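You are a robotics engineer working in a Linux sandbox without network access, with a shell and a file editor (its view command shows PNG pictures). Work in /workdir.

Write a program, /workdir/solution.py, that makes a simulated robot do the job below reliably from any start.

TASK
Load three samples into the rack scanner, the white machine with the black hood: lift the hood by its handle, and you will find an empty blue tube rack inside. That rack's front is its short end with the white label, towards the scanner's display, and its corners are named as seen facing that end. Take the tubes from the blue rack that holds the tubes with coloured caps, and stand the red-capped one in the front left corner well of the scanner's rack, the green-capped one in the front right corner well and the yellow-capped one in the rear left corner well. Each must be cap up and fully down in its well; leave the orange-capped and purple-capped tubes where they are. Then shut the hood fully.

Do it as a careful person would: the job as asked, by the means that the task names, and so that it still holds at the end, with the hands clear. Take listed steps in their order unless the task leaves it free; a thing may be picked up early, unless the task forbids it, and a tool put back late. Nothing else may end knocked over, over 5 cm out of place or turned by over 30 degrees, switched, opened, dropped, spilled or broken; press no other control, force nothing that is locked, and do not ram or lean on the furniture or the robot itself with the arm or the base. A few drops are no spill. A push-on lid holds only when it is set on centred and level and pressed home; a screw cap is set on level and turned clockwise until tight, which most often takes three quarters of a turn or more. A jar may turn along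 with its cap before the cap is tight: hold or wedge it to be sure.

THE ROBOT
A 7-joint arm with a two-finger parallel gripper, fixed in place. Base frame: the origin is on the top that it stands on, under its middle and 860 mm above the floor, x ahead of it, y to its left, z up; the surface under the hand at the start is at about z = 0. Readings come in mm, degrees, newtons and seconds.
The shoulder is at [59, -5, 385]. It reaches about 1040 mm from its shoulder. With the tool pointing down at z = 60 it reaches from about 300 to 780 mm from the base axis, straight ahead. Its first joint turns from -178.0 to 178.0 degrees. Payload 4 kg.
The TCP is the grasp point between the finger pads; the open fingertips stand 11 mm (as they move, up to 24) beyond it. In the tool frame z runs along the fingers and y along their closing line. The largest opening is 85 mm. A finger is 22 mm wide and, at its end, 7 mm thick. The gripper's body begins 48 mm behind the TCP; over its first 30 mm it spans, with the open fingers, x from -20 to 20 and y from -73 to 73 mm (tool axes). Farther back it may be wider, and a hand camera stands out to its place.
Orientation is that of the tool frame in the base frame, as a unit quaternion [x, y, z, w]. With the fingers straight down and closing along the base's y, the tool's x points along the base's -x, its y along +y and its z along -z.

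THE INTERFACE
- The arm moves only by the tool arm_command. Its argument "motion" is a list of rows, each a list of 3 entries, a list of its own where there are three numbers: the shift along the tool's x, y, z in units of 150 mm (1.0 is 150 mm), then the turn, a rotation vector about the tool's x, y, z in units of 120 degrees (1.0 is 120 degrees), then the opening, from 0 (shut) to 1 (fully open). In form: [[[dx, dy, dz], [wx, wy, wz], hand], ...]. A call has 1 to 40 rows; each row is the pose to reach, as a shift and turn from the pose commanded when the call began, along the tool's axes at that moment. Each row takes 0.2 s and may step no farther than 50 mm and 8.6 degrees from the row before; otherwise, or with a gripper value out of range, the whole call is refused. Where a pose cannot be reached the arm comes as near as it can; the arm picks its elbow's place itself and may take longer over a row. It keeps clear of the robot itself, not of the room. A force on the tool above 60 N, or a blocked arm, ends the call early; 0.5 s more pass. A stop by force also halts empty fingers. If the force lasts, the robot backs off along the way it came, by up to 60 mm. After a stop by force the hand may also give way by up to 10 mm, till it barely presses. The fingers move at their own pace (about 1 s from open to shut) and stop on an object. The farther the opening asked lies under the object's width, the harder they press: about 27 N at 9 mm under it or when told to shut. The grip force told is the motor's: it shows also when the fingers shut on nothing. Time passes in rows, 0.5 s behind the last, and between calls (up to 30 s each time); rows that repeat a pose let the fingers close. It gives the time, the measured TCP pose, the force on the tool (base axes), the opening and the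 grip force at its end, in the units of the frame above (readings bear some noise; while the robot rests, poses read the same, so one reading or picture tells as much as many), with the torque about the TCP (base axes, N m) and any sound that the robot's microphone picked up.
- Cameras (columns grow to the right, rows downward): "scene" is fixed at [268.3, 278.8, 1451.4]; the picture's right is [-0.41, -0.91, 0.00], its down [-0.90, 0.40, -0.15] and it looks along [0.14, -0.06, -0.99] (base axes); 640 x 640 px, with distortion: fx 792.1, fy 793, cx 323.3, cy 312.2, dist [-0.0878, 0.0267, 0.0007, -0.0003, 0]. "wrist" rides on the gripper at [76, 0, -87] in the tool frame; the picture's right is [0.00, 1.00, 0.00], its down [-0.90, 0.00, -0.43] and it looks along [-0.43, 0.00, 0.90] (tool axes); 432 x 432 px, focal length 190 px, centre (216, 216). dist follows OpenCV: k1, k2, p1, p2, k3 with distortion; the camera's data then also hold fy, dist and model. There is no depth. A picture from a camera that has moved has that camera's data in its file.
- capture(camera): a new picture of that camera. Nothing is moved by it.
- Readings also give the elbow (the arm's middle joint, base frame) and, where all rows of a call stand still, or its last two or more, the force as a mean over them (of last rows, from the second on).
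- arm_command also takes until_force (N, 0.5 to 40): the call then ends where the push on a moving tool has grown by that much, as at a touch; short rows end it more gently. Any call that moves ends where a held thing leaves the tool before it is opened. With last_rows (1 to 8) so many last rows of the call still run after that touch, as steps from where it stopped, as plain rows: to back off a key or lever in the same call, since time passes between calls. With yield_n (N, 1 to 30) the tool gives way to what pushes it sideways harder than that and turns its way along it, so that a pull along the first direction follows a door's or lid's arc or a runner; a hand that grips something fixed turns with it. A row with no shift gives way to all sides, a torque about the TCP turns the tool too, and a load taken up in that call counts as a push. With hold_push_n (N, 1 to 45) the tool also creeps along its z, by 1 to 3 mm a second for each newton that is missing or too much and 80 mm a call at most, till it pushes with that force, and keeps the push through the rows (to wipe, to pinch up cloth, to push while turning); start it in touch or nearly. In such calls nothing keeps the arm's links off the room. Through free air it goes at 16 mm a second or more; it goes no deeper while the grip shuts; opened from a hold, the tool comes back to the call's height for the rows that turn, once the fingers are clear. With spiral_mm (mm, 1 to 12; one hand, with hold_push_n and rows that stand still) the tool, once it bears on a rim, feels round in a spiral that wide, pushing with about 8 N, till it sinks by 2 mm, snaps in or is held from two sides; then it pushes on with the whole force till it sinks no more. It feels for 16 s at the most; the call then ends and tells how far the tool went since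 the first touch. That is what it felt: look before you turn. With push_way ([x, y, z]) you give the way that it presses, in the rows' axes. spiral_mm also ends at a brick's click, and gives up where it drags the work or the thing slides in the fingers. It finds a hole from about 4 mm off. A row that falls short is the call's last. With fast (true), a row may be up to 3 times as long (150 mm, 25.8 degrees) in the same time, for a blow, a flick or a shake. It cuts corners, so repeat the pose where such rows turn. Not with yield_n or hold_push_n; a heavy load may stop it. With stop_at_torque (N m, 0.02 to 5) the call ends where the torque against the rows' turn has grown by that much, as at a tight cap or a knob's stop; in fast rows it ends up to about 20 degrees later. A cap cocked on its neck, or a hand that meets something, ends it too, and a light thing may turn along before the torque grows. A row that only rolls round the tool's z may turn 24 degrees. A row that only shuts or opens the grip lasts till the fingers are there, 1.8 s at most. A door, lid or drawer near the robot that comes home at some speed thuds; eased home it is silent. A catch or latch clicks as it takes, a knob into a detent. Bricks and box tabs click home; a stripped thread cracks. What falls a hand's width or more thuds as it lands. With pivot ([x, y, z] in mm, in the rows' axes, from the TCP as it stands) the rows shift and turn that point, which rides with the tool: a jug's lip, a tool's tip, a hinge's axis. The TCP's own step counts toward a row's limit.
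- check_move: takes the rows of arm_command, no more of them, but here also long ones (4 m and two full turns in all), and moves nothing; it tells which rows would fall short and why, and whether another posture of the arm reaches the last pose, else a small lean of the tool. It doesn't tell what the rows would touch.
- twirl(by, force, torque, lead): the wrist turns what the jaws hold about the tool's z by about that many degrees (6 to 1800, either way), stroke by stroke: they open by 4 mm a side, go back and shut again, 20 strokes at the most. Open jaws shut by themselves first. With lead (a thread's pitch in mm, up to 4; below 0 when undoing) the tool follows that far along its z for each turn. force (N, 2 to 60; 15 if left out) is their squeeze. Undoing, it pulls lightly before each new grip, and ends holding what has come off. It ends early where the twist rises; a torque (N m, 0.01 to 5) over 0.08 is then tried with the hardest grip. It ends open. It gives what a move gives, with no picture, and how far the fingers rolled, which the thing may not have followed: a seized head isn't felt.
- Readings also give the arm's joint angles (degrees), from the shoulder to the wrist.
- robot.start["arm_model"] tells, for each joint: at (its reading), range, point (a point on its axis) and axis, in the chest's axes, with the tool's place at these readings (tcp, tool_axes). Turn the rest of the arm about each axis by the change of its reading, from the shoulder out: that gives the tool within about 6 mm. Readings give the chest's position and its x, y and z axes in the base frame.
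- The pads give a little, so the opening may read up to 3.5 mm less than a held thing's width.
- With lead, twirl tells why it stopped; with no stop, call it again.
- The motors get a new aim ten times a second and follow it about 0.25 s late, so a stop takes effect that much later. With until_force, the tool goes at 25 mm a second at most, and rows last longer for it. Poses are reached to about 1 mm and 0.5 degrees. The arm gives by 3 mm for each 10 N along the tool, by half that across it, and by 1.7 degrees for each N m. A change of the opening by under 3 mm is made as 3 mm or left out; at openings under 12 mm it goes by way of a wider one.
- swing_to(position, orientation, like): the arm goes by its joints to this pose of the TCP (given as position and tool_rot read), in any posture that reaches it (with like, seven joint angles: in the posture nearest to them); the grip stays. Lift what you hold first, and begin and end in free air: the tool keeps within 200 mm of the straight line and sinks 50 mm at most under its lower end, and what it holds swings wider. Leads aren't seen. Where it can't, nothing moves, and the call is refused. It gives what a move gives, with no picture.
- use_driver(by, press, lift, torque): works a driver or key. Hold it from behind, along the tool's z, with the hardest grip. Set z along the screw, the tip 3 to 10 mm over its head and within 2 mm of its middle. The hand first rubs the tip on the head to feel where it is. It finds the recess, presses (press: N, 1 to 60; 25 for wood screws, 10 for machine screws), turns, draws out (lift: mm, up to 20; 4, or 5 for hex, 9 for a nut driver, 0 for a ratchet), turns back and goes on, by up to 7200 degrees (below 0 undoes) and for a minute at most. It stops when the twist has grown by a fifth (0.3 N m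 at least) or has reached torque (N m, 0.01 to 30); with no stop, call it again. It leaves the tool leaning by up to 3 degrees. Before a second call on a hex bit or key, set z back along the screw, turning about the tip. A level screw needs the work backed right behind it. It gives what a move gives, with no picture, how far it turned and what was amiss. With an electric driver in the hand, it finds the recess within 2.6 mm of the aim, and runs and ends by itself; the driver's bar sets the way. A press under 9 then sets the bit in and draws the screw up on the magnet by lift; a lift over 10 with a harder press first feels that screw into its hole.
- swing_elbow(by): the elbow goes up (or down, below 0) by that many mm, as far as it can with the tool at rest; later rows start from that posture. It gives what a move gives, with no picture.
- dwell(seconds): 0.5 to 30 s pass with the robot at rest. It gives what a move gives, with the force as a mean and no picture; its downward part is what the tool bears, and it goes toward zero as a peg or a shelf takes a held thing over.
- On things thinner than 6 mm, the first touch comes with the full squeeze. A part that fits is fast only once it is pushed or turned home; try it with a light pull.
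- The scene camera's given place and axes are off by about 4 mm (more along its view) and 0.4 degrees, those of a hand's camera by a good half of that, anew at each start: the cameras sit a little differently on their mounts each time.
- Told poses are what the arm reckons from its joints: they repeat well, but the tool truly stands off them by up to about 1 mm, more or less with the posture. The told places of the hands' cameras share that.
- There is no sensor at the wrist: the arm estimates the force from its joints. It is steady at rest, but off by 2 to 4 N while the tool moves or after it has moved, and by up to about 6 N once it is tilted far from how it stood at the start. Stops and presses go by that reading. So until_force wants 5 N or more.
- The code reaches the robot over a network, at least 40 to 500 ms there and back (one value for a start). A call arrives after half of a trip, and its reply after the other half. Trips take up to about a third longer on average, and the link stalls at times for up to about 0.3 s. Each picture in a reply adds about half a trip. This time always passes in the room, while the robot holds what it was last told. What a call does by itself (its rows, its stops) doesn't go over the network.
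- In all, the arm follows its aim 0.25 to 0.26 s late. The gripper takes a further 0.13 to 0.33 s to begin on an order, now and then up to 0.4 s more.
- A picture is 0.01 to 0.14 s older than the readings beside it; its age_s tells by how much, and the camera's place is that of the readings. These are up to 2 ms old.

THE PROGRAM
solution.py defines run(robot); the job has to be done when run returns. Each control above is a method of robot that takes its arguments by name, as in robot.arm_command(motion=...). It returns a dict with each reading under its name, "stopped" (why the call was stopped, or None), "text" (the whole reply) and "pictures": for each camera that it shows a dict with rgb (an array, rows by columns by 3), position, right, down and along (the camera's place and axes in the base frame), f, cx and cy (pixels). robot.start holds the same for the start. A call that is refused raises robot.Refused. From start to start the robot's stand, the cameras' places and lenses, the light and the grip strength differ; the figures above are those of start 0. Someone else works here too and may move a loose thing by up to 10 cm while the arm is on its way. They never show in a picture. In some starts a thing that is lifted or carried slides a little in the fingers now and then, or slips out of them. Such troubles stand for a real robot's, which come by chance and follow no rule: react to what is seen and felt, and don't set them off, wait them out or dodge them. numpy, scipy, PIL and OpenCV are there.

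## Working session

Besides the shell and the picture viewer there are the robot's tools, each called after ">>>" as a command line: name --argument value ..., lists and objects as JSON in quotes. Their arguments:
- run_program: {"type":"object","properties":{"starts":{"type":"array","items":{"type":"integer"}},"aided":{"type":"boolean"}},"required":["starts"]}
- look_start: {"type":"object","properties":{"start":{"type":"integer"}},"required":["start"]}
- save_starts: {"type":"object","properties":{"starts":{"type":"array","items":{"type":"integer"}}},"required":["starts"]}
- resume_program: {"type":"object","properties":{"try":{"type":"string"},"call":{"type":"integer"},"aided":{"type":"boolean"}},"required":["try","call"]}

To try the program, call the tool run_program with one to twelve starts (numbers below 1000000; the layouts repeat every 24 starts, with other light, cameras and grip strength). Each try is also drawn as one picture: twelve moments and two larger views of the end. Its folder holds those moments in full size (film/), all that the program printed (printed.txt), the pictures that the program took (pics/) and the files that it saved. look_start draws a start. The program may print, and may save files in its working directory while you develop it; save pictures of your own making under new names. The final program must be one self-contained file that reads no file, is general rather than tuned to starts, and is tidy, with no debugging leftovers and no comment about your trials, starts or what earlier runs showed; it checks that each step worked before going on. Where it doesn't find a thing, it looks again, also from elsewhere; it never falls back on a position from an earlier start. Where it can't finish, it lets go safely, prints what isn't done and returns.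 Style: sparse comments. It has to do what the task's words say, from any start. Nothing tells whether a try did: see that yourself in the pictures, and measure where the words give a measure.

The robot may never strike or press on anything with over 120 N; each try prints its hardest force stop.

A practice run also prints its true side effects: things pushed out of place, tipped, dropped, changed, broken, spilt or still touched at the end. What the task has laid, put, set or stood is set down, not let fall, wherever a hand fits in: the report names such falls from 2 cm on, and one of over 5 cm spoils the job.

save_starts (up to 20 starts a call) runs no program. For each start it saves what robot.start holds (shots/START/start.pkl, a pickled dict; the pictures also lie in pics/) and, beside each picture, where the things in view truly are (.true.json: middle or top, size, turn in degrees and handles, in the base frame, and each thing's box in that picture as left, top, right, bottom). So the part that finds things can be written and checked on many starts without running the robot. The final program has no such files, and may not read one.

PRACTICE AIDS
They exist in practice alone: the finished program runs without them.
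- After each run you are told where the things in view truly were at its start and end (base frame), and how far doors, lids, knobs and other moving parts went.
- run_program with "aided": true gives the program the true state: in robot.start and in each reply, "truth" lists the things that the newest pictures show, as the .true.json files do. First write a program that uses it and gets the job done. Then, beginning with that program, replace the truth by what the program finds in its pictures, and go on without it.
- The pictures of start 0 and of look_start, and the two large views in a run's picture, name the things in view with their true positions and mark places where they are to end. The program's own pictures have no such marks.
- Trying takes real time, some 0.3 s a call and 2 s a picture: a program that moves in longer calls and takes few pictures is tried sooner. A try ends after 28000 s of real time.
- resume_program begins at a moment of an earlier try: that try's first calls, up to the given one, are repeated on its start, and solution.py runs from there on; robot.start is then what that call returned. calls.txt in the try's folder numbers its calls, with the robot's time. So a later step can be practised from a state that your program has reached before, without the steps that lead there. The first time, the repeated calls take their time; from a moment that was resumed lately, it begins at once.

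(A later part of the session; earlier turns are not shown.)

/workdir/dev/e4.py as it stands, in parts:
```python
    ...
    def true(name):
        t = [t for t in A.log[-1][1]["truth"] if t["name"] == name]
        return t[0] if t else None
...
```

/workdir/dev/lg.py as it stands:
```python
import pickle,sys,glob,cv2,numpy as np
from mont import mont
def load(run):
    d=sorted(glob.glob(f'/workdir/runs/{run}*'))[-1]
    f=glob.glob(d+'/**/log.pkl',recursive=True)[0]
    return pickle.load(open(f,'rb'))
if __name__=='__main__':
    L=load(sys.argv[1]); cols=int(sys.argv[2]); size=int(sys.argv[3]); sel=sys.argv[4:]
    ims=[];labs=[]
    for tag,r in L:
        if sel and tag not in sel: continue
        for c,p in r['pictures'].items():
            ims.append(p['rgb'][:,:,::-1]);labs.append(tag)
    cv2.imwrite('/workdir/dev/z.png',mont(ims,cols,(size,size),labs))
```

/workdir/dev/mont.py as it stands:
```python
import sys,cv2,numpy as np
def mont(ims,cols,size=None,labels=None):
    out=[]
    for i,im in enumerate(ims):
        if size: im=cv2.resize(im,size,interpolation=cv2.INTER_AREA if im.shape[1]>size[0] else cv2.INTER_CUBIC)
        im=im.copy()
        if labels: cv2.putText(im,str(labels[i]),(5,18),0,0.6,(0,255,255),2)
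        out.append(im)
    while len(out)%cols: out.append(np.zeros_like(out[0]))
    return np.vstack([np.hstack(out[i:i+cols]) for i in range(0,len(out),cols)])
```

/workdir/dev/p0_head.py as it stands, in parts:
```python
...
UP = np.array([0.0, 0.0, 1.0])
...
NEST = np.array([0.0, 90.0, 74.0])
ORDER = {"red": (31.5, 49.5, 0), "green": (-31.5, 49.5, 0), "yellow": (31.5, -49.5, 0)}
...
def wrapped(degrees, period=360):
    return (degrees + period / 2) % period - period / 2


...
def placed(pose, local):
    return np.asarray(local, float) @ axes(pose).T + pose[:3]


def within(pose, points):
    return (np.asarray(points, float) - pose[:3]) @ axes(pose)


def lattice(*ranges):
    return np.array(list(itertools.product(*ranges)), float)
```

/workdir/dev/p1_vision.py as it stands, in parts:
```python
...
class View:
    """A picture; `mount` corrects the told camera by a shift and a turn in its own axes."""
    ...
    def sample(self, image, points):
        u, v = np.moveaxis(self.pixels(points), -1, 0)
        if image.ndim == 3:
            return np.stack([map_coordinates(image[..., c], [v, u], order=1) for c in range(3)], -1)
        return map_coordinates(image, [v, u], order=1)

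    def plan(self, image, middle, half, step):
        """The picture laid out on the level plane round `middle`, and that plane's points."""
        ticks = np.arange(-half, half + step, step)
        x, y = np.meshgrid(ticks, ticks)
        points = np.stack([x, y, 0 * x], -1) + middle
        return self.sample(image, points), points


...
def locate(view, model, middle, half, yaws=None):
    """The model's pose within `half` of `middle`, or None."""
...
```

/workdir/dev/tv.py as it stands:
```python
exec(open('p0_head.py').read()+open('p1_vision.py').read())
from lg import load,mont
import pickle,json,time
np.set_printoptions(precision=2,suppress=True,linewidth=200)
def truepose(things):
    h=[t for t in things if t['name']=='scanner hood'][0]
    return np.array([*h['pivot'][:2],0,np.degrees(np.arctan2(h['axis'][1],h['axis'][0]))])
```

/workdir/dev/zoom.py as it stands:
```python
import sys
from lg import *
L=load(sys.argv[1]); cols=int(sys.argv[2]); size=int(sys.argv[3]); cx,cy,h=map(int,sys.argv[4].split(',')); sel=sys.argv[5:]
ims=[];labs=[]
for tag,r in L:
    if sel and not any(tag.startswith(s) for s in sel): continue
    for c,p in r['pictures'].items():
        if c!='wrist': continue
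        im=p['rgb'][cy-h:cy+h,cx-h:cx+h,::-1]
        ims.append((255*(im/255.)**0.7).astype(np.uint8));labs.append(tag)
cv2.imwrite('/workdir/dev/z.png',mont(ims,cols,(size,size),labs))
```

```bash
cd /workdir/dev; cat t7.py; cat t3.py; cat t6.py; cat t4.py; python lg.py 007_start0 5 320; cat ../runs/007_start0/out.txt | cut -c1-220 | head -90
```

```text
from tv import *
M=pickle.load(open('mounts.pkl','rb'))
ring=np.array([3*heading(a) for a in range(0,360,30)])
def hsv(c): return cv2.cvtColor(np.float32(c).reshape(1,1,3),cv2.COLOR_RGB2HSV)[0,0]
for i in range(8):
    L=dict(load('007_start%d'%i)); S=truepose(L['start']['truth'])
    v=View(L['srcred']['pictures']['wrist'],M[i])
    o=''
    for c,(x,y) in dict(r=(31.5,49.5),y=(-4.5,49.5),g=(-31.5,49.5),o=(31.5,4.5),p=(-31.5,4.5),sp=(120,0)).items():
        h=hsv(np.median(v.sample(v.rgb,placed(S,np.array([x-430,y-90,44])+ring)),0)); o+=' %s %3d %.2f %3d'%(c,*h)
    v=View(L['donered']['pictures']['wrist'],M[i]) if 'donered' in L else None
    if v: o+=' | r %3d %.2f %3d'%tuple(hsv(np.median(v.sample(v.rgb,placed(S,np.array([31.5,139.5,118])+ring)),0)))
    print(i,o)
    o=''
    for c in ORDER:
        if 'above'+c not in L: continue
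        r=L['above'+c]; v=View(r['pictures']['wrist'],M[i]); P,R=np.array(r['position']),Rot.from_quat(r['tool_rot']).as_matrix()
        F=P+18*R[:,2]-34*UP; way=unit(R[:,0]*FLAT); red=v.rgb[...,0].copy()
        xs=np.arange(-4,10,.1); ys=np.arange(-7,7,.1)
        pr=v.sample(red,F+xs[:,None,None]*way+np.linspace(-1,1,3)[:,None]*R[:,1]).mean(1); d=-gaussian_filter1d(pr,5,order=1)*10
        x=xs[d.argmax()]
        pr=v.sample(red,F+ys[:,None,None]*R[:,1]+(x+np.linspace(-5,-3,3))[:,None]*way).mean(1); e=gaussian_filter1d(pr,5,order=1)
        o+='   %s x %.1f (%d) y %.2f w %.1f'%(c[0],x,d.max(),(ys[e.argmax()]+ys[e.argmin()])/2,ys[e.argmin()]-ys[e.argmax()])
    print(o)
from tv import *
M={}
for i in range(8):
    L=dict(load('007_start%d'%i)); S=truepose(L['start']['truth'])
    m=np.zeros(6)
    V=lambda t: View(L[t]['pictures']['wrist'],m)
    vs=[V(t) for t in ('in0','in90','in-90','in_mid','in_lo')]
    t0=time.time()
    ps=[locate(v,Rack,placed(S,NEST),15,S[3]+np.array([-2,0,2])) for v in vs]
    print(i,[p is not None for p in ps],time.time()-t0)
    p=np.mean([p for p in ps if p is not None],0)
    p[2]=74;p,sh=fit(vs,Rack,p,.1,np.array([2,2,3,.2,.2,.2]))
    print('  pose',within(S,p[:3]),round(p[3]-S[3],2),'mount',m,np.array(sh),round(time.time()-t0,1))
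    print('  ',*[within(p,fit([v],Rack,p,4)[0][:3]) for v in vs])
    q=locate(V('srcred'),Rack,placed(S,[-430,-90,0]),120); print('   src',within(S,q[:3]),round(wrapped(q[3]-S[3],180),2))
    M[i]=m
pickle.dump(M,open('mounts.pkl','wb'))
from tv import *
import glob,sys
for i in (map(int,sys.argv[1:]) if sys.argv[1:] else range(24)):
    s=pickle.load(open(f'../shots/{i}/start.pkl','rb'))
    S=truepose(json.load(open(f'../shots/{i}/pics/000_scene.true.json'))['things'])
    o=[i]
    v=View(s['pictures']['scene'])
    t0=time.time()
    p=locate(v,Scanner,np.array([300,200,0.]),700)
    q=locate(v,Rack,np.array([300,200,0.]),600)
    print(i,p is not None and (within(S,p[:3]),round(float(wrapped(p[3]-S[3])),1),round(float(fit([v],Scanner,p,4)[1][0]),2)),q is not None and (within(S,q[:3]),round(float(wrapped(q[3]-S[3],180)),1),round(float(fit([v],Rack,q,4)[1][0]),2)),round(time.time()-t0,1))
from tv import *
import sys
def tool(r):
    pic=r['pictures']['wrist']
    return np.array(r['position']),Rot.from_quat(r['tool_rot']).as_matrix()
def cross(xs,prof,rising):
    d=gaussian_filter1d(prof,5,order=1)*(1 if rising else -1)
    return xs[d.argmax()]
for i in range(8):
  L=dict(load('007_start%d'%i)); S=truepose(L['start']['truth'])
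  for zs,tags in ((0.1,('in0','in90','in-90','in_mid','in_lo')),(0.1,('in0','in90','in-90'))):
    m=np.zeros(6)
    V=lambda t: View(L[t]['pictures']['wrist'],m)
    vs=[V(t) for t in tags]
    p=np.mean([locate(v,Rack,placed(S,NEST),15,S[3]+np.array([-2,0,2])) for v in vs[:2]],0); p[2]=74
    p,sh=fit(vs,Rack,p,zs,np.array([2,2,3,.2,.2,.2]))
    r=L['overyellow'];v=V('overyellow');P,R=tool(r)
    T=lambda x,y,z: np.stack(np.broadcast_arrays(x,y,z),-1)@R.T+P
    zz=np.arange(18,30,.1); yy=np.arange(-16,16,.1)
    tip=[cross(zz,v.sample(v.grey,T(11.,y+np.arange(-1.5,1.6,.5)[:,None],zz)).mean(0),True) for y in (-8,8)]
    pr=v.sample(v.grey,T(11.,yy,np.arange(17,22.)[:,None])).mean(0)
    e=[cross(yy[:90],pr[:90],False),cross(yy[-90:],pr[-90:],True)]
    pr=v.sample(v.grey,T(-11.,yy,np.arange(-5,10.)[:,None])).mean(0)
    e2=[cross(yy[80:160],pr[80:160],True),cross(yy[160:240],pr[160:240],False)]
    print(i,'pose',within(S,p[:3]),'mount',m,'tip',np.array(tip),'mid',np.array([np.mean(e),np.mean(e2)]),'w',np.array([e[1]-e[0],e2[1]-e2[0]]),r['finger_gap'])
roll t 9.2 p [496.7 370.2 245.1] e [-0.5 -0.4 -0.1] F [1.9, -0.5, 0.3] gap 85.2 0.0 q [39, 35, -1, 92, -2, 38, 7]  
roll t 13.4 p [497.2 370.3 245.6] e [ 0.  -0.3  0.4] F [1.2, 0.8, 0.9] gap 85.2 0.2 q [53, 36, 22, 92, -23, 41, -66]  
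roll t 19.7 p [497.7 370.9 245.7] e [0.5 0.3 0.5] F [1.4, -0.3, 0.0] gap 85.2 0.1 q [24, 38, -25, 91, 22, 41, 78]  
at t 27.2 p [500.6 411.3 122.9] e [-0.2 -0.1 -0.1] F [0.8, -0.6, 0.6] gap 20.4 0.1 q [56, 48, 12, 96, 6, 16, -8]  
grip t 28.8 p [501.  410.6 123.1] e [ 0.2 -0.8  0.1] F [3.0, -2.1, 0.3] gap 8.1 27.1 q [55, 48, 12, 96, 6, 16, -8]  
arc t 36.6 p [682.2 229.7 279.5] e [ 0.2 -0.5 -0.6] F [1.0, 1.1, -1.6] gap 8.1 26.6 q [12, 42, -7, 72, -6, 48, 32]  
rel t 38.1 p [682.2 229.7 279.6] e [ 0.2 -0.5 -0.5] F [0.5, 0.3, 0.4] gap 20.1 0.0 q [12, 42, -7, 72, -6, 48, 32]  
back t 39.7 p [670.  218.2 327.1] e [0.1 0.  0. ] F [0.8, -0.9, -0.4] gap 20.1 0.0 q [11, 38, -7, 71, -6, 54, 32]  
roll t 43.7 p [537.7 340.5 204.8] e [-0.3 -0.2 -0.5] F [1.7, -0.7, 0.9] gap 20.1 0.0 q [31, 40, -4, 91, 0, 34, 11]  
roll t 47.8 p [537.9 340.6 205.2] e [-0.1 -0.1 -0.1] F [2.0, -1.0, 0.4] gap 20.1 0.1 q [45, 40, 18, 91, -25, 37, -59]  
roll t 54.1 p [538.1 340.1 205.9] e [ 0.1 -0.6  0.6] F [1.9, -0.6, 0.7] gap 20.1 0.1 q [17, 43, -28, 90, 26, 38, 80]  
swing t 73.0 p [ 419.2 -155.   109.9] e [-0.2 -0.5 -0.1] F [2.4, 0.5, 1.9] gap 20.1 0.1 q [-32, 45, -1, 107, -15, 41, 149]  
{'name': 'order rack', 'centre': [403.0, -92.0, 13.0], 'size': [86.0, 128.0, 25.0], 'yaw': -135.0, 'tilt': 0, 'foot_top_z': [0.0, 25.0]}
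go t 76.0 p [391.7 -39.8  82.9] e [ 0.5 -0.3  0.5] F [2.5, -0.4, 0.6] gap 24.0 0.1 q [-23, 45, -6, 121, -21, 24, 144]  
{'name': 'order rack', 'centre': [403.0, -92.0, 13.0], 'size': [86.0, 128.0, 25.0], 'yaw': -135.0, 'tilt': 0, 'foot_top_z': [0.0, 25.0]}
down t 78.8 p [391.1 -39.1  53.5] e [-0.1  0.4  0.1] F [1.7, 0.7, 1.2] gap 24.0 0.0 q [-24, 49, -7, 121, -22, 20, 144]  
grip t 80.4 p [391.1 -39.1  53.6] e [-0.1  0.4  0.2] F [1.8, 0.6, 1.6] gap 8.4 26.8 q [-24, 49, -7, 121, -22, 20, 144]  
lift t 82.7 p [391.2 -39.5  88.4] e [-0.  0.  0.] F [1.2, 0.0, 0.4] gap 8.4 27.2 q [-23, 44, -6, 121, -20, 25, 142]  
HELD lift red 8.4 (array([-3.7, -0.9, 32.6]), 0, [389.0, -35.0, 56.0])
up t 84.9 p [390.9 -39.8 188.3] e [-0.3 -0.3 -0.1] F [2.5, -0.7, -0.3] gap 8.4 26.8 q [-20, 29, -2, 119, -17, 42, 137]  
swing t 94.0 p [522.5 318.2 185. ] e [-0.3 -0.2  0. ] F [0.7, -0.6, -0.7] gap 8.4 27.0 q [37, 39, 1, 97, 8, 30, -23]  
HELD over red 8.4 (array([-4.2,  0.8, 33. ]), 0, [527.0, 319.0, 152.0])
above t 98.4 p [562.4 395.2 157.8] e [ 0.1 -0.1  0.4] F [1.6, 0.0, 0.0] gap 8.1 26.3 q [41, 50, 1, 80, 7, 36, -26]  
wait t 99.8 p [562.4 395.3 157.9] e [ 0.1 -0.   0.5] F [1.6, 0.1, -0.1] gap 8.1 26.9 q [41, 50, 1, 80, 7, 36, -26]  
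wait t 101.2 p [562.4 395.3 157.9] e [ 0.1 -0.   0.5] F [1.6, 0.0, -0.1] gap 8.1 27.3 q [41, 50, 1, 80, 7, 36, -26]  
wait t 102.6 p [562.4 395.3 157.9] e [ 0.1 -0.   0.5] F [1.6, 0.0, -0.1] gap 8.1 26.6 q [41, 50, 1, 80, 7, 36, -26]  
HELD above red 8.1 (array([-4.1,  0.9, 33. ]), 1, [567.0, 396.0, 125.0])
ins t 106.5 p [562.3 395.5 127.6] e [0.  0.2 2.2] F [0.9, -0.2, 4.7] gap 8.1 26.8 q [42, 52, 2, 81, 7, 33, -26]  
rel [  0.    0.2 110.2]
{'name': 'red capped tube', 'centre': [567.0, 396.0, 95.0], 'size': [8.0, 8.0, 38.0], 'yaw': 161.0, 'tilt': 0, 'foot_top_z': [76.0, 114.0]}
swing t 121.5 p [ 419.5 -154.7  109.6] e [ 0.1 -0.2 -0.4] F [2.3, 1.0, 1.0] gap 20.1 0.0 q [-33, 45, -1, 107, -15, 41, 148]  
{'name': 'order rack', 'centre': [402.0, -92.0, 13.0], 'size': [86.0, 128.0, 25.0], 'yaw': -134.0, 'tilt': 0, 'foot_top_z': [0.0, 25.0]}
go t 124.2 p [346.  -84.6  82.9] e [-0.2 -0.1  0.5] F [2.0, -0.3, 0.1] gap 24.0 0.1 q [-32, 44, -5, 126, -20, 22, 152]  
{'name': 'order rack', 'centre': [402.0, -92.0, 13.0], 'size': [86.0, 128.0, 25.0], 'yaw': -134.0, 'tilt': 0, 'foot_top_z': [0.0, 25.0]}
down t 127.1 p [345.7 -84.5  53.2] e [-0.5  0.  -0.2] F [1.9, 0.0, 1.8] gap 24.0 0.2 q [-33, 49, -7, 125, -20, 18, 152]  
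grip t 128.9 p [345.8 -84.6  53.3] e [-0.4 -0.1 -0.1] F [1.8, 0.0, 1.8] gap 8.4 26.7 q [-33, 49, -7, 125, -20, 18, 152]  
lift t 131.1 p [346.  -85.   87.9] e [-0.2 -0.5 -0.5] F [2.2, 0.5, -0.5] gap 8.4 27.2 q [-32, 43, -6, 126, -18, 23, 150]  
HELD lift green 8.4 (array([-3.2, -0.7, 32.2]), 0, [344.0, -80.0, 56.0])
up t 133.4 p [346.2 -84.7 188.3] e [-0.  -0.2 -0.1] F [2.0, 0.0, -0.6] gap 8.4 26.8 q [-29, 27, -2, 123, -16, 42, 146]  
swing t 140.7 p [530.2 220.5 180.8] e [  7.4 -97.9  -4.2] F [1.3, -0.1, -0.2] gap 0.0 21.3 q [20, 36, -5, 106, 0, 23, 9] the held thing left the tool; the commanded pose is now the measured one {'heard': 'thud'}
HELD over green 0.0 (array([-24.7,  -3.7, 176.5]), 89, [547.0, 236.0, 4.0])
{'name': 'green capped tube', 'centre': [547.0, 236.0, 4.0], 'size': [8.0, 8.0, 38.0], 'yaw': -105.0, 'tilt': 89, 'foot_top_z': [-2.0, 10.0]}
swing t 149.7 p [ 419.1 -154.3  110. ] e [-0.3  0.2  0. ] F [2.7, 1.3, 0.0] gap 0.0 21.2 q [-32, 44, -1, 107, -15, 40, 148]  
{'name': 'order rack', 'centre': [401.0, -92.0, 13.0], 'size': [86.0, 128.0, 25.0], 'yaw': -134.0, 'tilt': 0, 'foot_top_z': [0.0, 25.0]}
go t 152.3 p [363.8 -64.7  82.6] e [-0.4 -0.2  0.2] F [1.8, -0.8, 0.5] gap 24.0 0.0 q [-28, 44, -6, 125, -20, 22, 148]  
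{'name': 'order rack', 'centre': [401.0, -92.0, 13.0], 'size': [86.0, 128.0, 25.0], 'yaw': -134.0, 'tilt': 0, 'foot_top_z': [0.0, 25.0]}
down t 155.2 p [363.8 -64.2  53.3] e [-0.4  0.3 -0.1] F [1.8, 0.2, 1.8] gap 24.0 0.1 q [-29, 49, -7, 124, -20, 18, 149]  
grip t 156.8 p [363.8 -64.2  53.3] e [-0.4  0.3 -0.1] F [1.9, 0.2, 1.7] gap 8.4 26.7 q [-29, 49, -7, 124, -20, 18, 149]  
lift t 159.0 p [364.2 -64.   88.1] e [-0.   0.5 -0.3] F [1.7, -0.4, -0.6] gap 8.4 26.6 q [-28, 43, -6, 125, -19, 23, 146]  
HELD lift yellow 8.4 (array([-3.9, -1.1, 32.2]), 0, [362.0, -60.0, 56.0])
up t 161.3 p [363.8 -64.5 188.6] e [-0.4  0.   0.2] F [1.6, -0.8, -0.5] gap 8.4 26.5 q [-25, 27, -2, 122, -17, 41, 142]  
swing t 170.6 p [522.8 318.7 184.6] e [ 0.   0.3 -0.4] F [2.3, -0.7, -0.6] gap 8.4 26.9 q [37, 39, 1, 97, 7, 30, -22]  
HELD over yellow 8.4 (array([-5.4,  0.8, 32.3]), 0, [526.0, 319.0, 152.0])
above t 174.9 p [632.6 325.1 157.5] e [ 0.3 -0.2  0.1] F [1.4, -0.5, 1.0] gap 8.4 26.8 q [30, 52, -1, 76, 6, 38, -15]  
corr [-0.3  0.2 -0. ]
corr t 176.3 p [631.6 325.4 157.5] e [-0.3 -0.1  0.1] F [1.8, -0.7, 1.0] gap 8.4 27.0 q [30, 51, -1, 76, 6, 38, -15]  
corr [ 0.7 -0.1 -0. ]
corr t 177.7 p [632.5 325.2 157.3] e [-0.1 -0.3 -0.1] F [1.7, -0.4, 0.6] gap 8.4 26.9 q [30, 52, -1, 76, 6, 38, -15]  
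corr [-0.2  0.1 -0. ]
corr t 179.2 p [632.6 325.3 157.5] e [ 0.3 -0.3  0.1] F [1.7, -0.4, 0.6] gap 8.4 26.7 q [30, 52, -1, 76, 6, 38, -15]  
HELD above yellow 8.4 (array([-5.1,  0.6, 32.3]), 0, [636.0, 326.0, 125.0])
ins t 183.1 p [632.5 325.7 127.3] e [0.2 0.1 1.9] F [1.4, -1.1, 4.1] gap 8.4 26.8 q [30, 54, -1, 76, 6, 35, -15]  
rel [  0.2   0.4 109.9]
{'name': 'yellow capped tube', 'centre': [637.0, 326.0, 95.0], 'size': [8.0, 8.0, 38.0], 'yaw': 167.0, 'tilt': 0, 'foot_top_z': [76.0, 114.0]}
at t 196.1 p [684.2 227.5 278.3] e [-0.1 -0.4 -0.7] F [1.5, -1.2, 1.5] gap 20.1 0.1 q [9, 43, -13, 72, 0, 48, 28]  
grip t 197.7 p [683.8 228.  278.5] e [-0.5  0.1 -0.5] F [0.4, -0.1, 2.1] gap 8.1 27.1 q [9, 43, -13, 72, 0, 48, 28]  
arc t 206.1 p [500.6 410.7 124.3] e [-0.2 -0.7  1.3] F [-0.5, -1.3, 4.1] gap 8.4 27.1 q [54, 48, 10, 97, 13, 16, -14]  
rel t 207.5 p [501.1 411.3 122.5] e [ 0.3 -0.1 -0.5] F [-0.2, -0.5, 0.8] gap 20.4 0.1 q [54, 48, 10, 96, 13, 17, -14]  
```

View /workdir/start0/pics/000_scene.png

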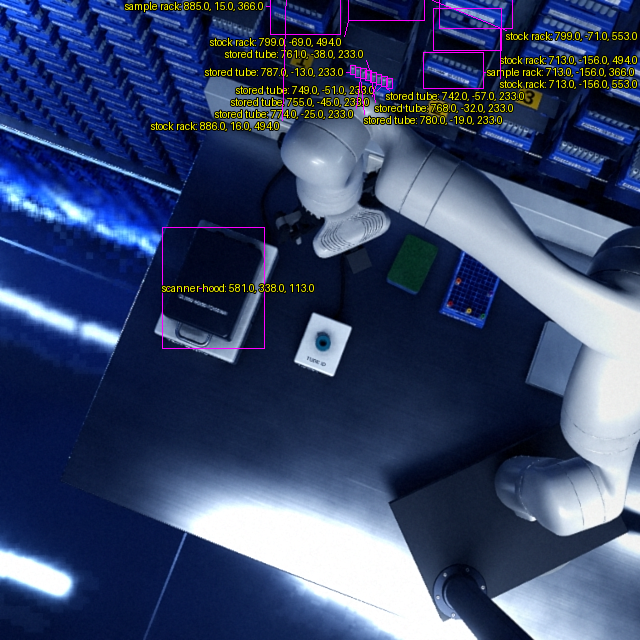

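View /workdir/dev/z.png

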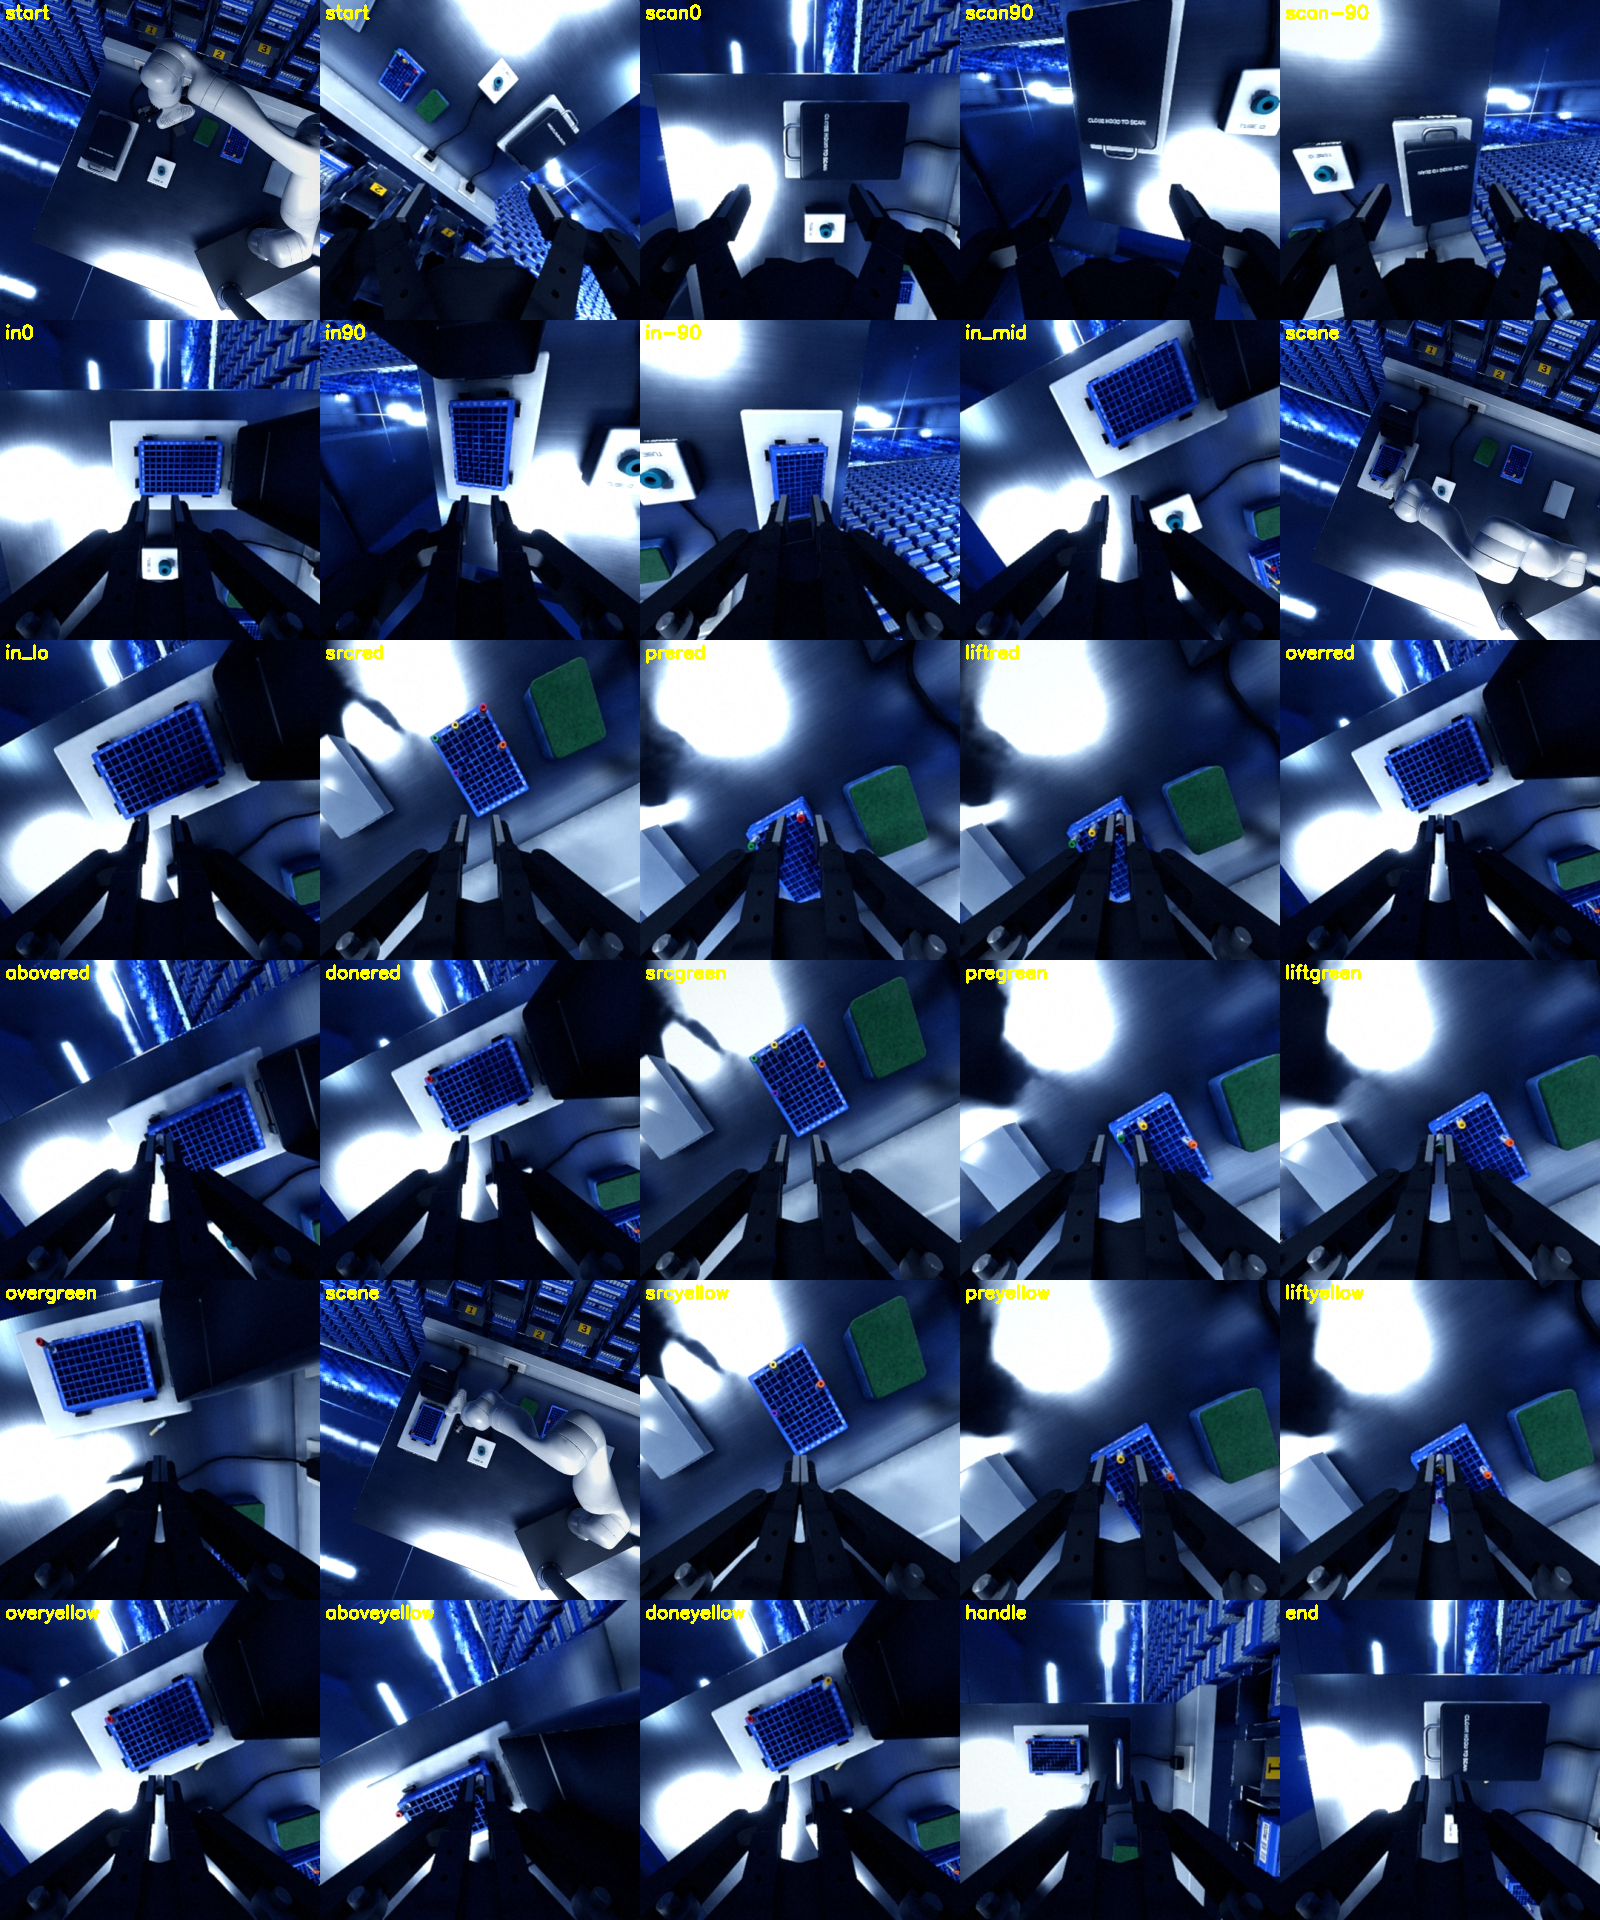

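```bash
cd /workdir/dev; python - <<'E'
from tv import *
import collections
for i in range(6):
    s=pickle.load(open(f'../shots/{i}/start.pkl','rb'))
    T=json.load(open(f'../shots/{i}/pics/000_scene.true.json'))['things']+json.load(open(f'../shots/{i}/pics/000_wrist.true.json'))['things']
    S=truepose(T)
    print(i,S,'base in scanner frame',within(S,[0,0,0]), s['position'], s['joint angles'])
    seen=set()
    for t in T:
        if t['name'] in seen or 'stor' in t['name'] or 'stock' in t['name'] or 'sample rack' in t['name']: continue
        seen.add(t['name'])
        print('   ',t['name'],within(S,t.get('centre',t.get('top'))).round(0),t.get('size'),t.get('yaw') and round(wrapped(t['yaw']-S[3])))
print(s.keys())
E
python - <<'E'
import sys; sys.path.insert(0,'/workdir/dev')
import cv2
from mont import mont
ims=[cv2.imread(f'/workdir/shots/{i}/pics/000_scene.png') for i in (1,2,3,4,5,7)]
cv2.imwrite('/workdir/dev/m0.png',mont(ims,3,(520,520),[str(i) for i in (1,2,3,4,5,7)]))
E
```

```text
0 [643. 276.   0.  45.] base in scanner frame [-649.83  259.51    0.  ] [521.5, 152.8, 433.0] [-7.2, 30.6, -45.9, 69.4, 21.4, 88.3, 145.0]
    scanner hood [ -0.  88. 113.] None None
1 [ 750. -210.    0.    0.] base in scanner frame [-750.  210.    0.] [471.9, -68.3, 453.3] [24.5, 17.0, 47.3, 82.3, -12.4, 86.0, -157.6]
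    scanner hood [  0.  88. 113.] None None
    yellow capped tube [-435.  -41.   21.] [8.0, 8.0, 38.0] -180
    green capped tube [-462.  -41.   21.] [8.0, 8.0, 38.0] -180
    tube reader [-210.  110.   31.] [76.0, 96.0, 62.0] -180
2 [679. 311.   0.  45.] base in scanner frame [-700.04  260.22    0.  ] [440.6, -134.0, 468.8] [21.1, 15.7, 55.3, 82.6, -12.9, 88.0, -146.4]
    scanner hood [ -0.  89. 113.] None None
    red capped tube [-398.  -40.   21.] [8.0, 8.0, 38.0] -180
    yellow capped tube [-435.  -40.   21.] [8.0, 8.0, 38.0] -180
    green capped tube [-462.  -40.   21.] [8.0, 8.0, 38.0] -180
    empty rack well h1 [-31. 140.  76.] [8.0, 8.0] -180
    sample tube [-484. -305.  233.] [8.0, 8.0, 42.0] -180
3 [643. 276.   0.  45.] base in scanner frame [-649.83  259.51    0.  ] [423.2, 179.4, 469.2] [-4.4, 16.9, -42.5, 79.4, 11.4, 88.0, 142.7]
    scanner hood [ -0.  88. 113.] None None
    red capped tube [-399.  -41.   21.] [8.0, 8.0, 38.0] -180
    yellow capped tube [-434.  -41.   21.] [8.0, 8.0, 38.0] -180
    green capped tube [-461.  -41.   21.] [8.0, 8.0, 38.0] -180
    tube reader [-210.  110.   31.] [76.0, 96.0, 62.0] -180
4 [210. 750.   0.  90.] base in scanner frame [-750.  210.    0.] [66.9, 370.1, 435.9] [88.1, 8.3, -0.7, 91.9, 0.1, 79.7, 91.1]
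    scanner hood [ -0.  88. 113.] None None
    empty rack well h1 [-32. 139.  76.] [8.0, 8.0] -180
    tube cap [-399.  -41.   42.] [8.0, 8.0, 4.0] -180
    tube reader [-210.  110.   31.] [76.0, 96.0, 62.0] -180
5 [679. 311.   0.  45.] base in scanner frame [-700.04  260.22    0.  ] [356.3, -121.6, 511.6] [-15.4, 0.6, 7.3, 86.6, -0.1, 92.8, -157.3]
    scanner hood [ -0.  89. 113.] None None
    empty rack well h1 [-31. 140.  76.] [8.0, 8.0] -180
    sample tube [-465. -305.  233.] [8.0, 8.0, 42.0] -180
dict_keys(['stopped', 'text', 'clock', 'position', 'tool_rot', 'contact_force', 'ft_torque', 'finger_gap', 'gripper_force', 'joint angles', 'elbow', 'chest position', 'chest axes', 'pictures', 'arm_model'])
```

View /workdir/dev/m0.png

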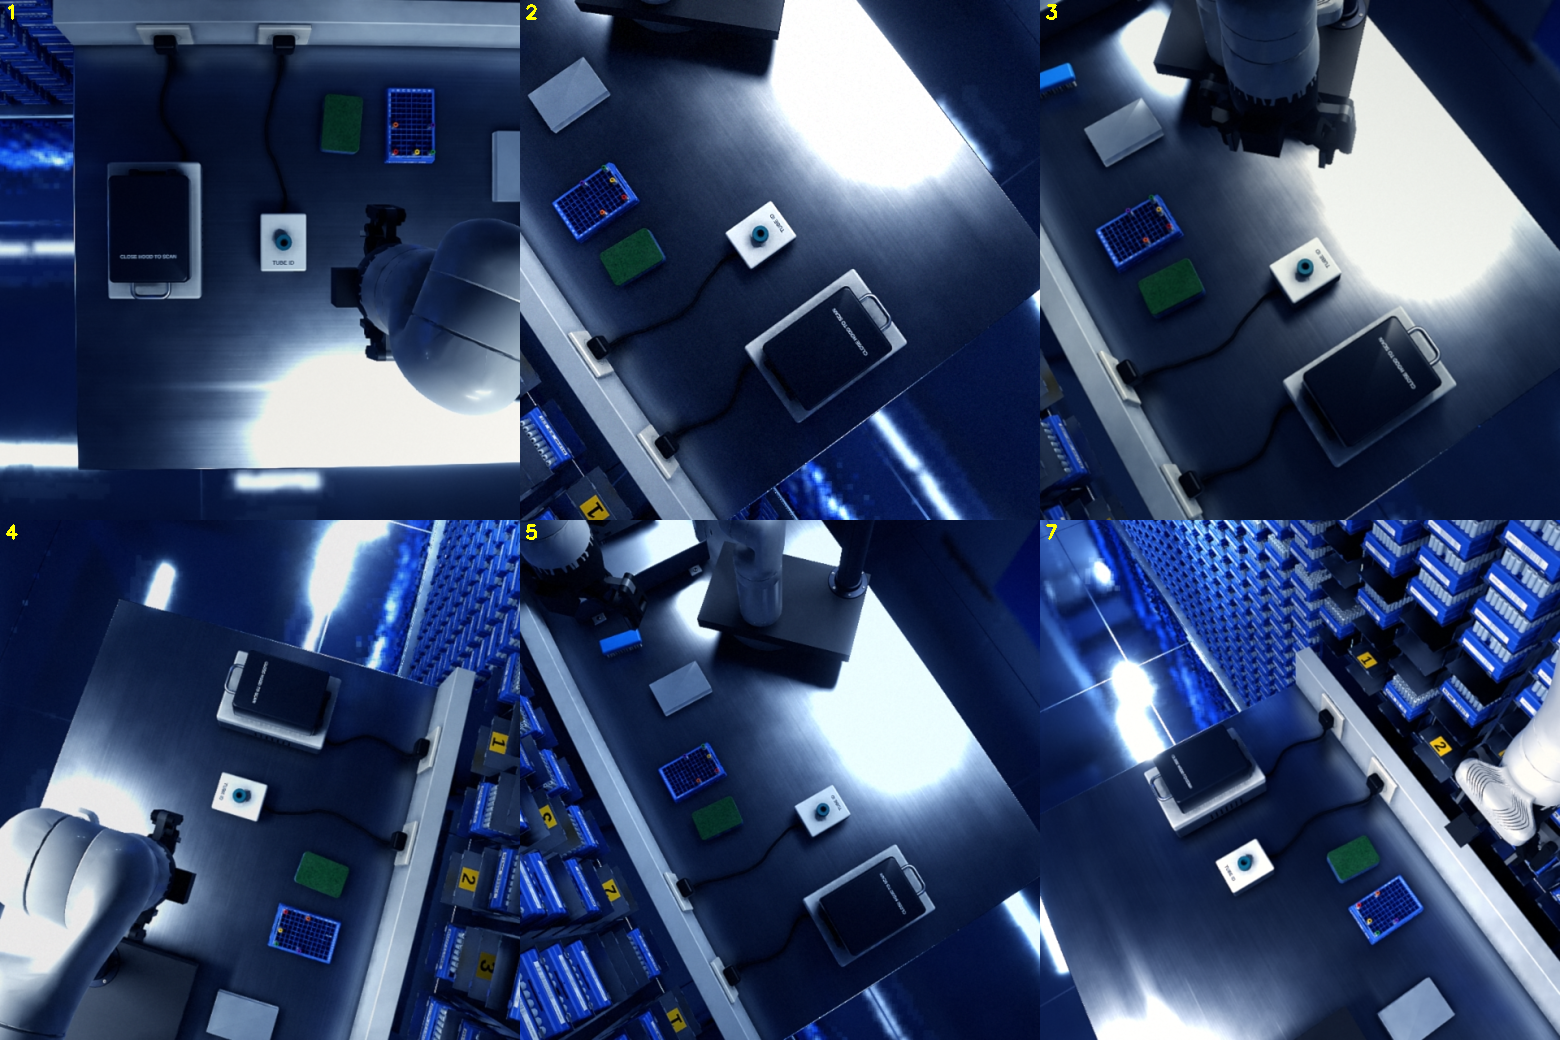

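```bash
cd /workdir/dev; cat > t8.py <<'E'
from tv import *
M=pickle.load(open('mounts.pkl','rb'))
ims=[];labs=[];D=[]
CP=dict(r=(31.5,49.5),y=(-4.5,49.5),g=(-31.5,49.5),o=(31.5,4.5),p=(-31.5,4.5))
for i in range(8):
    L=dict(load('007_start%d'%i)); S=truepose(L['start']['truth'])
    v=View(L['srcred']['pictures']['wrist'],M[i])
    q=locate(v,Rack,placed(S,[-430,-90,0]),60); q[3]=S[3]+wrapped(q[3]-S[3],180)
    for c,(x,y) in CP.items():
        im,_=v.plan(v.rgb,placed(q,[x,y,44]),8,0.2); ims.append(np.uint8(255*(im[::-1,:,::-1]/255)**.7)); labs.append('%d%s'%(i,c))
    for tag,cs in (('prered','r'),('pregreen','g'),('preyellow','y')):
        v=View(L[tag]['pictures']['wrist'],M[i]); x,y=CP[cs]
        im,_=v.plan(v.rgb,placed(q,[x,y,44]),8,0.2); ims.append(np.uint8(255*(im[::-1,:,::-1]/255)**.7)); labs.append('p'+cs)
    v=View(L['doneyellow']['pictures']['wrist'],M[i])
    for c,w in ORDER.items():
        im,_=v.plan(v.rgb,placed(S,NEST+w+44*UP),8,0.2); ims.append(np.uint8(255*(im[::-1,:,::-1]/255)**.7)); labs.append('d'+c[0])
cv2.imwrite('z.png',mont(ims,11,(130,130),labs))
E
python t8.py
```

```text
(no output)
```

View /workdir/dev/z.png

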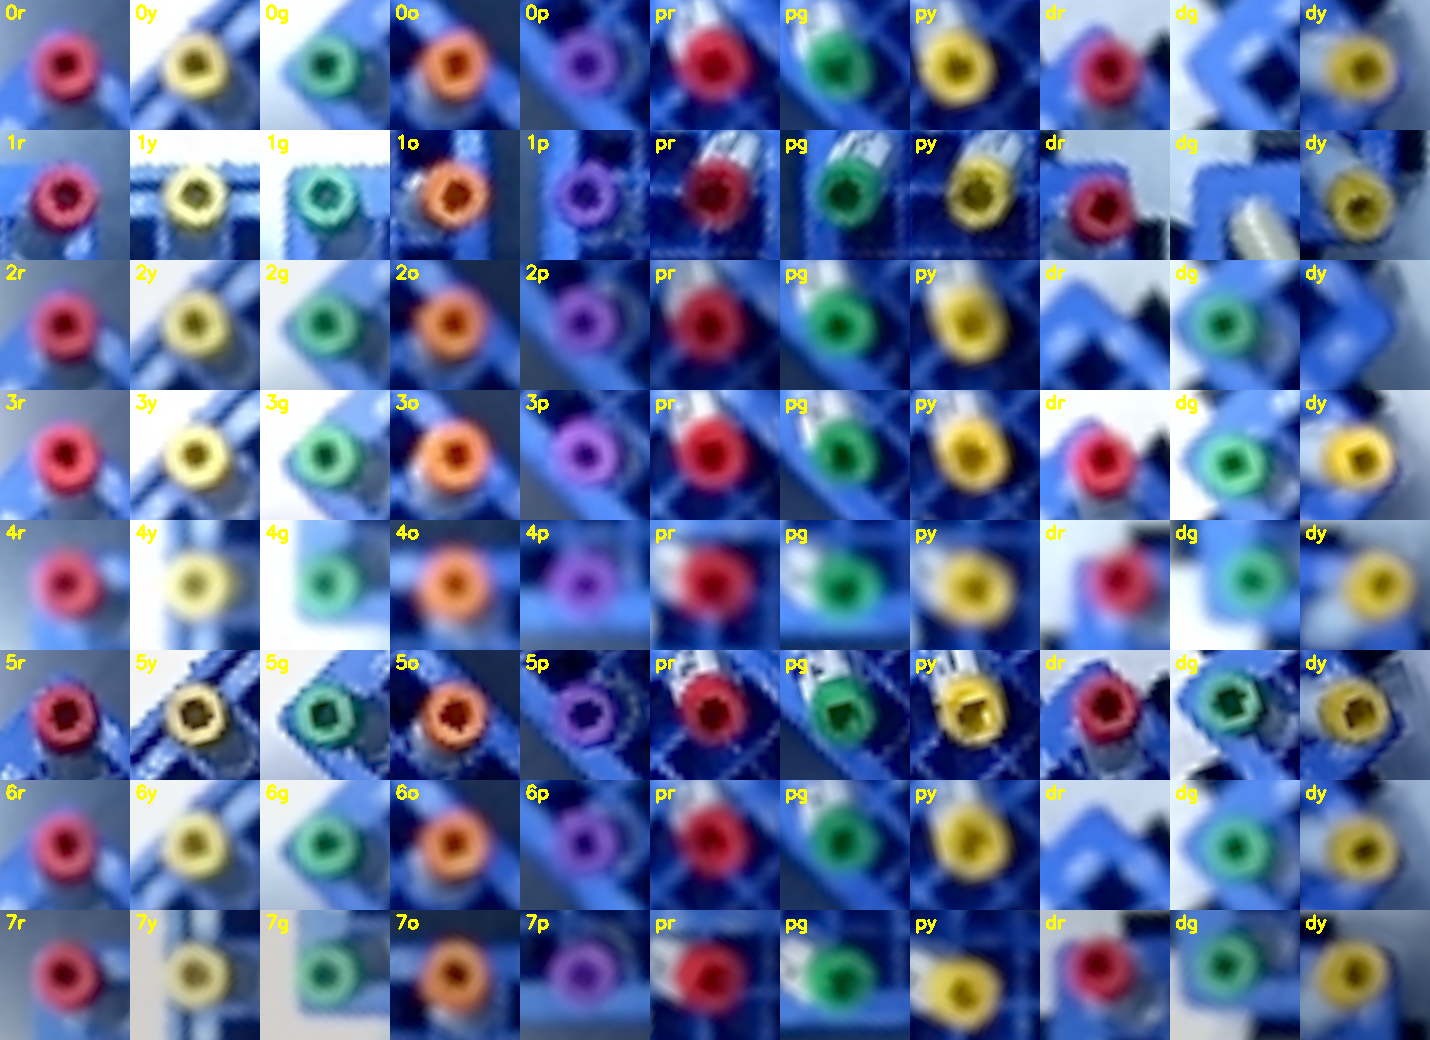

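```bash
cd /workdir/dev; cat > t9.py <<'E'
from tv import *
M=pickle.load(open('mounts.pkl','rb'))
CP=dict(r=(31.5,49.5),y=(-4.5,49.5),g=(-31.5,49.5),o=(31.5,4.5),p=(-31.5,4.5))
disc=lattice(np.arange(-2,3),np.arange(-2,3),[0]); disc=disc[np.linalg.norm(disc,axis=1)<2.5]
def hsv(v,p): return tuple(cv2.cvtColor(np.float32(v.sample(v.rgb,p+disc).mean(0)).reshape(1,1,3),cv2.COLOR_RGB2HSV)[0,0])
for i in range(8):
    L=dict(load('007_start%d'%i)); S=truepose(L['start']['truth'])
    v=View(L['srcred']['pictures']['wrist'],M[i])
    q=locate(v,Rack,placed(S,[-430,-90,0]),60); q[3]=S[3]+wrapped(q[3]-S[3],180)
    o=''
    for c,(x,y) in CP.items(): o+=' %s %3d %.2f %3d'%(c,*hsv(v,placed(q,[x,y,44])))
    o+=' sp %3d %.2f %3d |'%hsv(v,placed(q,[120,0,32]))
    for tag,cs in (('prered','r'),('pregreen','g'),('preyellow','y')):
        v=View(L[tag]['pictures']['wrist'],M[i]); x,y=CP[cs];o+=' %s %3d %.2f %3d'%(cs,*hsv(v,placed(q,[x,y,44])))
    v=View(L['doneyellow']['pictures']['wrist'],M[i]);o+=' |'
    for c,w in ORDER.items(): o+=' %s %3d %.2f %3d'%(c[0],*hsv(v,placed(S,NEST+w+44*UP)))
    print(o)
E
python t9.py; grep -h "tube'" ../runs/007_start*/out.txt | grep -v "95.0\]" | cut -c1-200; python zoom.py 007_start0 2 700 216,216,100 overgreen; cp z.png m1.png; python lg.py 007_start2 3 500 overred scene srcgreen; cp z.png m2.png
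```

```text
 r 348 0.78 132 y  50 0.55 153 g 164 0.65 112 o  15 0.79 165 p 252 0.78 140 sp 165 0.81  61 | r 353 0.93 119 g 153 0.90  79 y  48 0.72 129 | r 343 0.85 105 g 221 0.69 225 y  49 0.80 106
 r 344 0.76 116 y  61 0.41 150 g 174 0.63 130 o  16 0.78 150 p 247 0.78 134 sp 168 0.85  62 | r 351 0.93  61 g 154 0.89  52 y  52 0.82  78 | r 330 0.74  84 g 222 0.73 212 y  54 0.68  97
 r 349 0.79 126 y  55 0.55 151 g 156 0.66 120 o  17 0.81 156 p 255 0.77 135 sp 161 0.83  57 | r 353 0.92  87 g 147 0.88  95 y  48 0.87 129 | r 222 0.76 209 g 158 0.71 105 y 224 0.87 197
 r 353 0.81 158 y  54 0.52 182 g 149 0.56 146 o  17 0.81 183 p 261 0.72 161 sp 156 0.75  78 | r 355 0.93 125 g 146 0.88  83 y  43 0.89 154 | r 352 0.85 151 g 155 0.68 146 y  46 0.80 172
 r 346 0.75 154 y  57 0.45 188 g 161 0.61 153 o  19 0.76 194 p 257 0.74 168 sp 160 0.79  76 | r 352 0.93 114 g 151 0.91  96 y  48 0.83 149 | r 327 0.70 139 g 185 0.69 157 y  49 0.68 161
 r 351 0.78  93 y  42 0.48 112 g 161 0.59  94 o  12 0.76 131 p 250 0.76 106 sp 165 0.82  52 | r 353 0.86  76 g 146 0.79  74 y  46 0.78 127 | r 351 0.81  85 g 166 0.62  83 y  45 0.72  91
 r 348 0.76 127 y  52 0.55 157 g 157 0.65 121 o  18 0.78 155 p 253 0.76 128 sp 164 0.82  58 | r 352 0.92 107 g 155 0.91  72 y  48 0.87 131 | r 223 0.81 218 g 160 0.75 116 y  49 0.77 106
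 r 350 0.78 109 y  50 0.46 134 g 159 0.58 109 o  19 0.78 126 p 257 0.75 120 sp 158 0.81  54 | r 354 0.93  99 g 149 0.89  76 y  46 0.72 122 | r 350 0.87 104 g 164 0.70  93 y  46 0.72  94
{'name': 'green capped tube', 'centre': [547.0, 236.0, 4.0], 'size': [8.0, 8.0, 38.0], 'yaw': -105.0, 'tilt': 89, 'foot_top_z': [-2.0, 10.0]}
{'name': 'green capped tube', 'centre': [727.0, -85.0, 103.0], 'size': [8.0, 8.0, 38.0], 'yaw': 29.0, 'tilt': 89, 'foot_top_z': [97.0, 109.0]}
```

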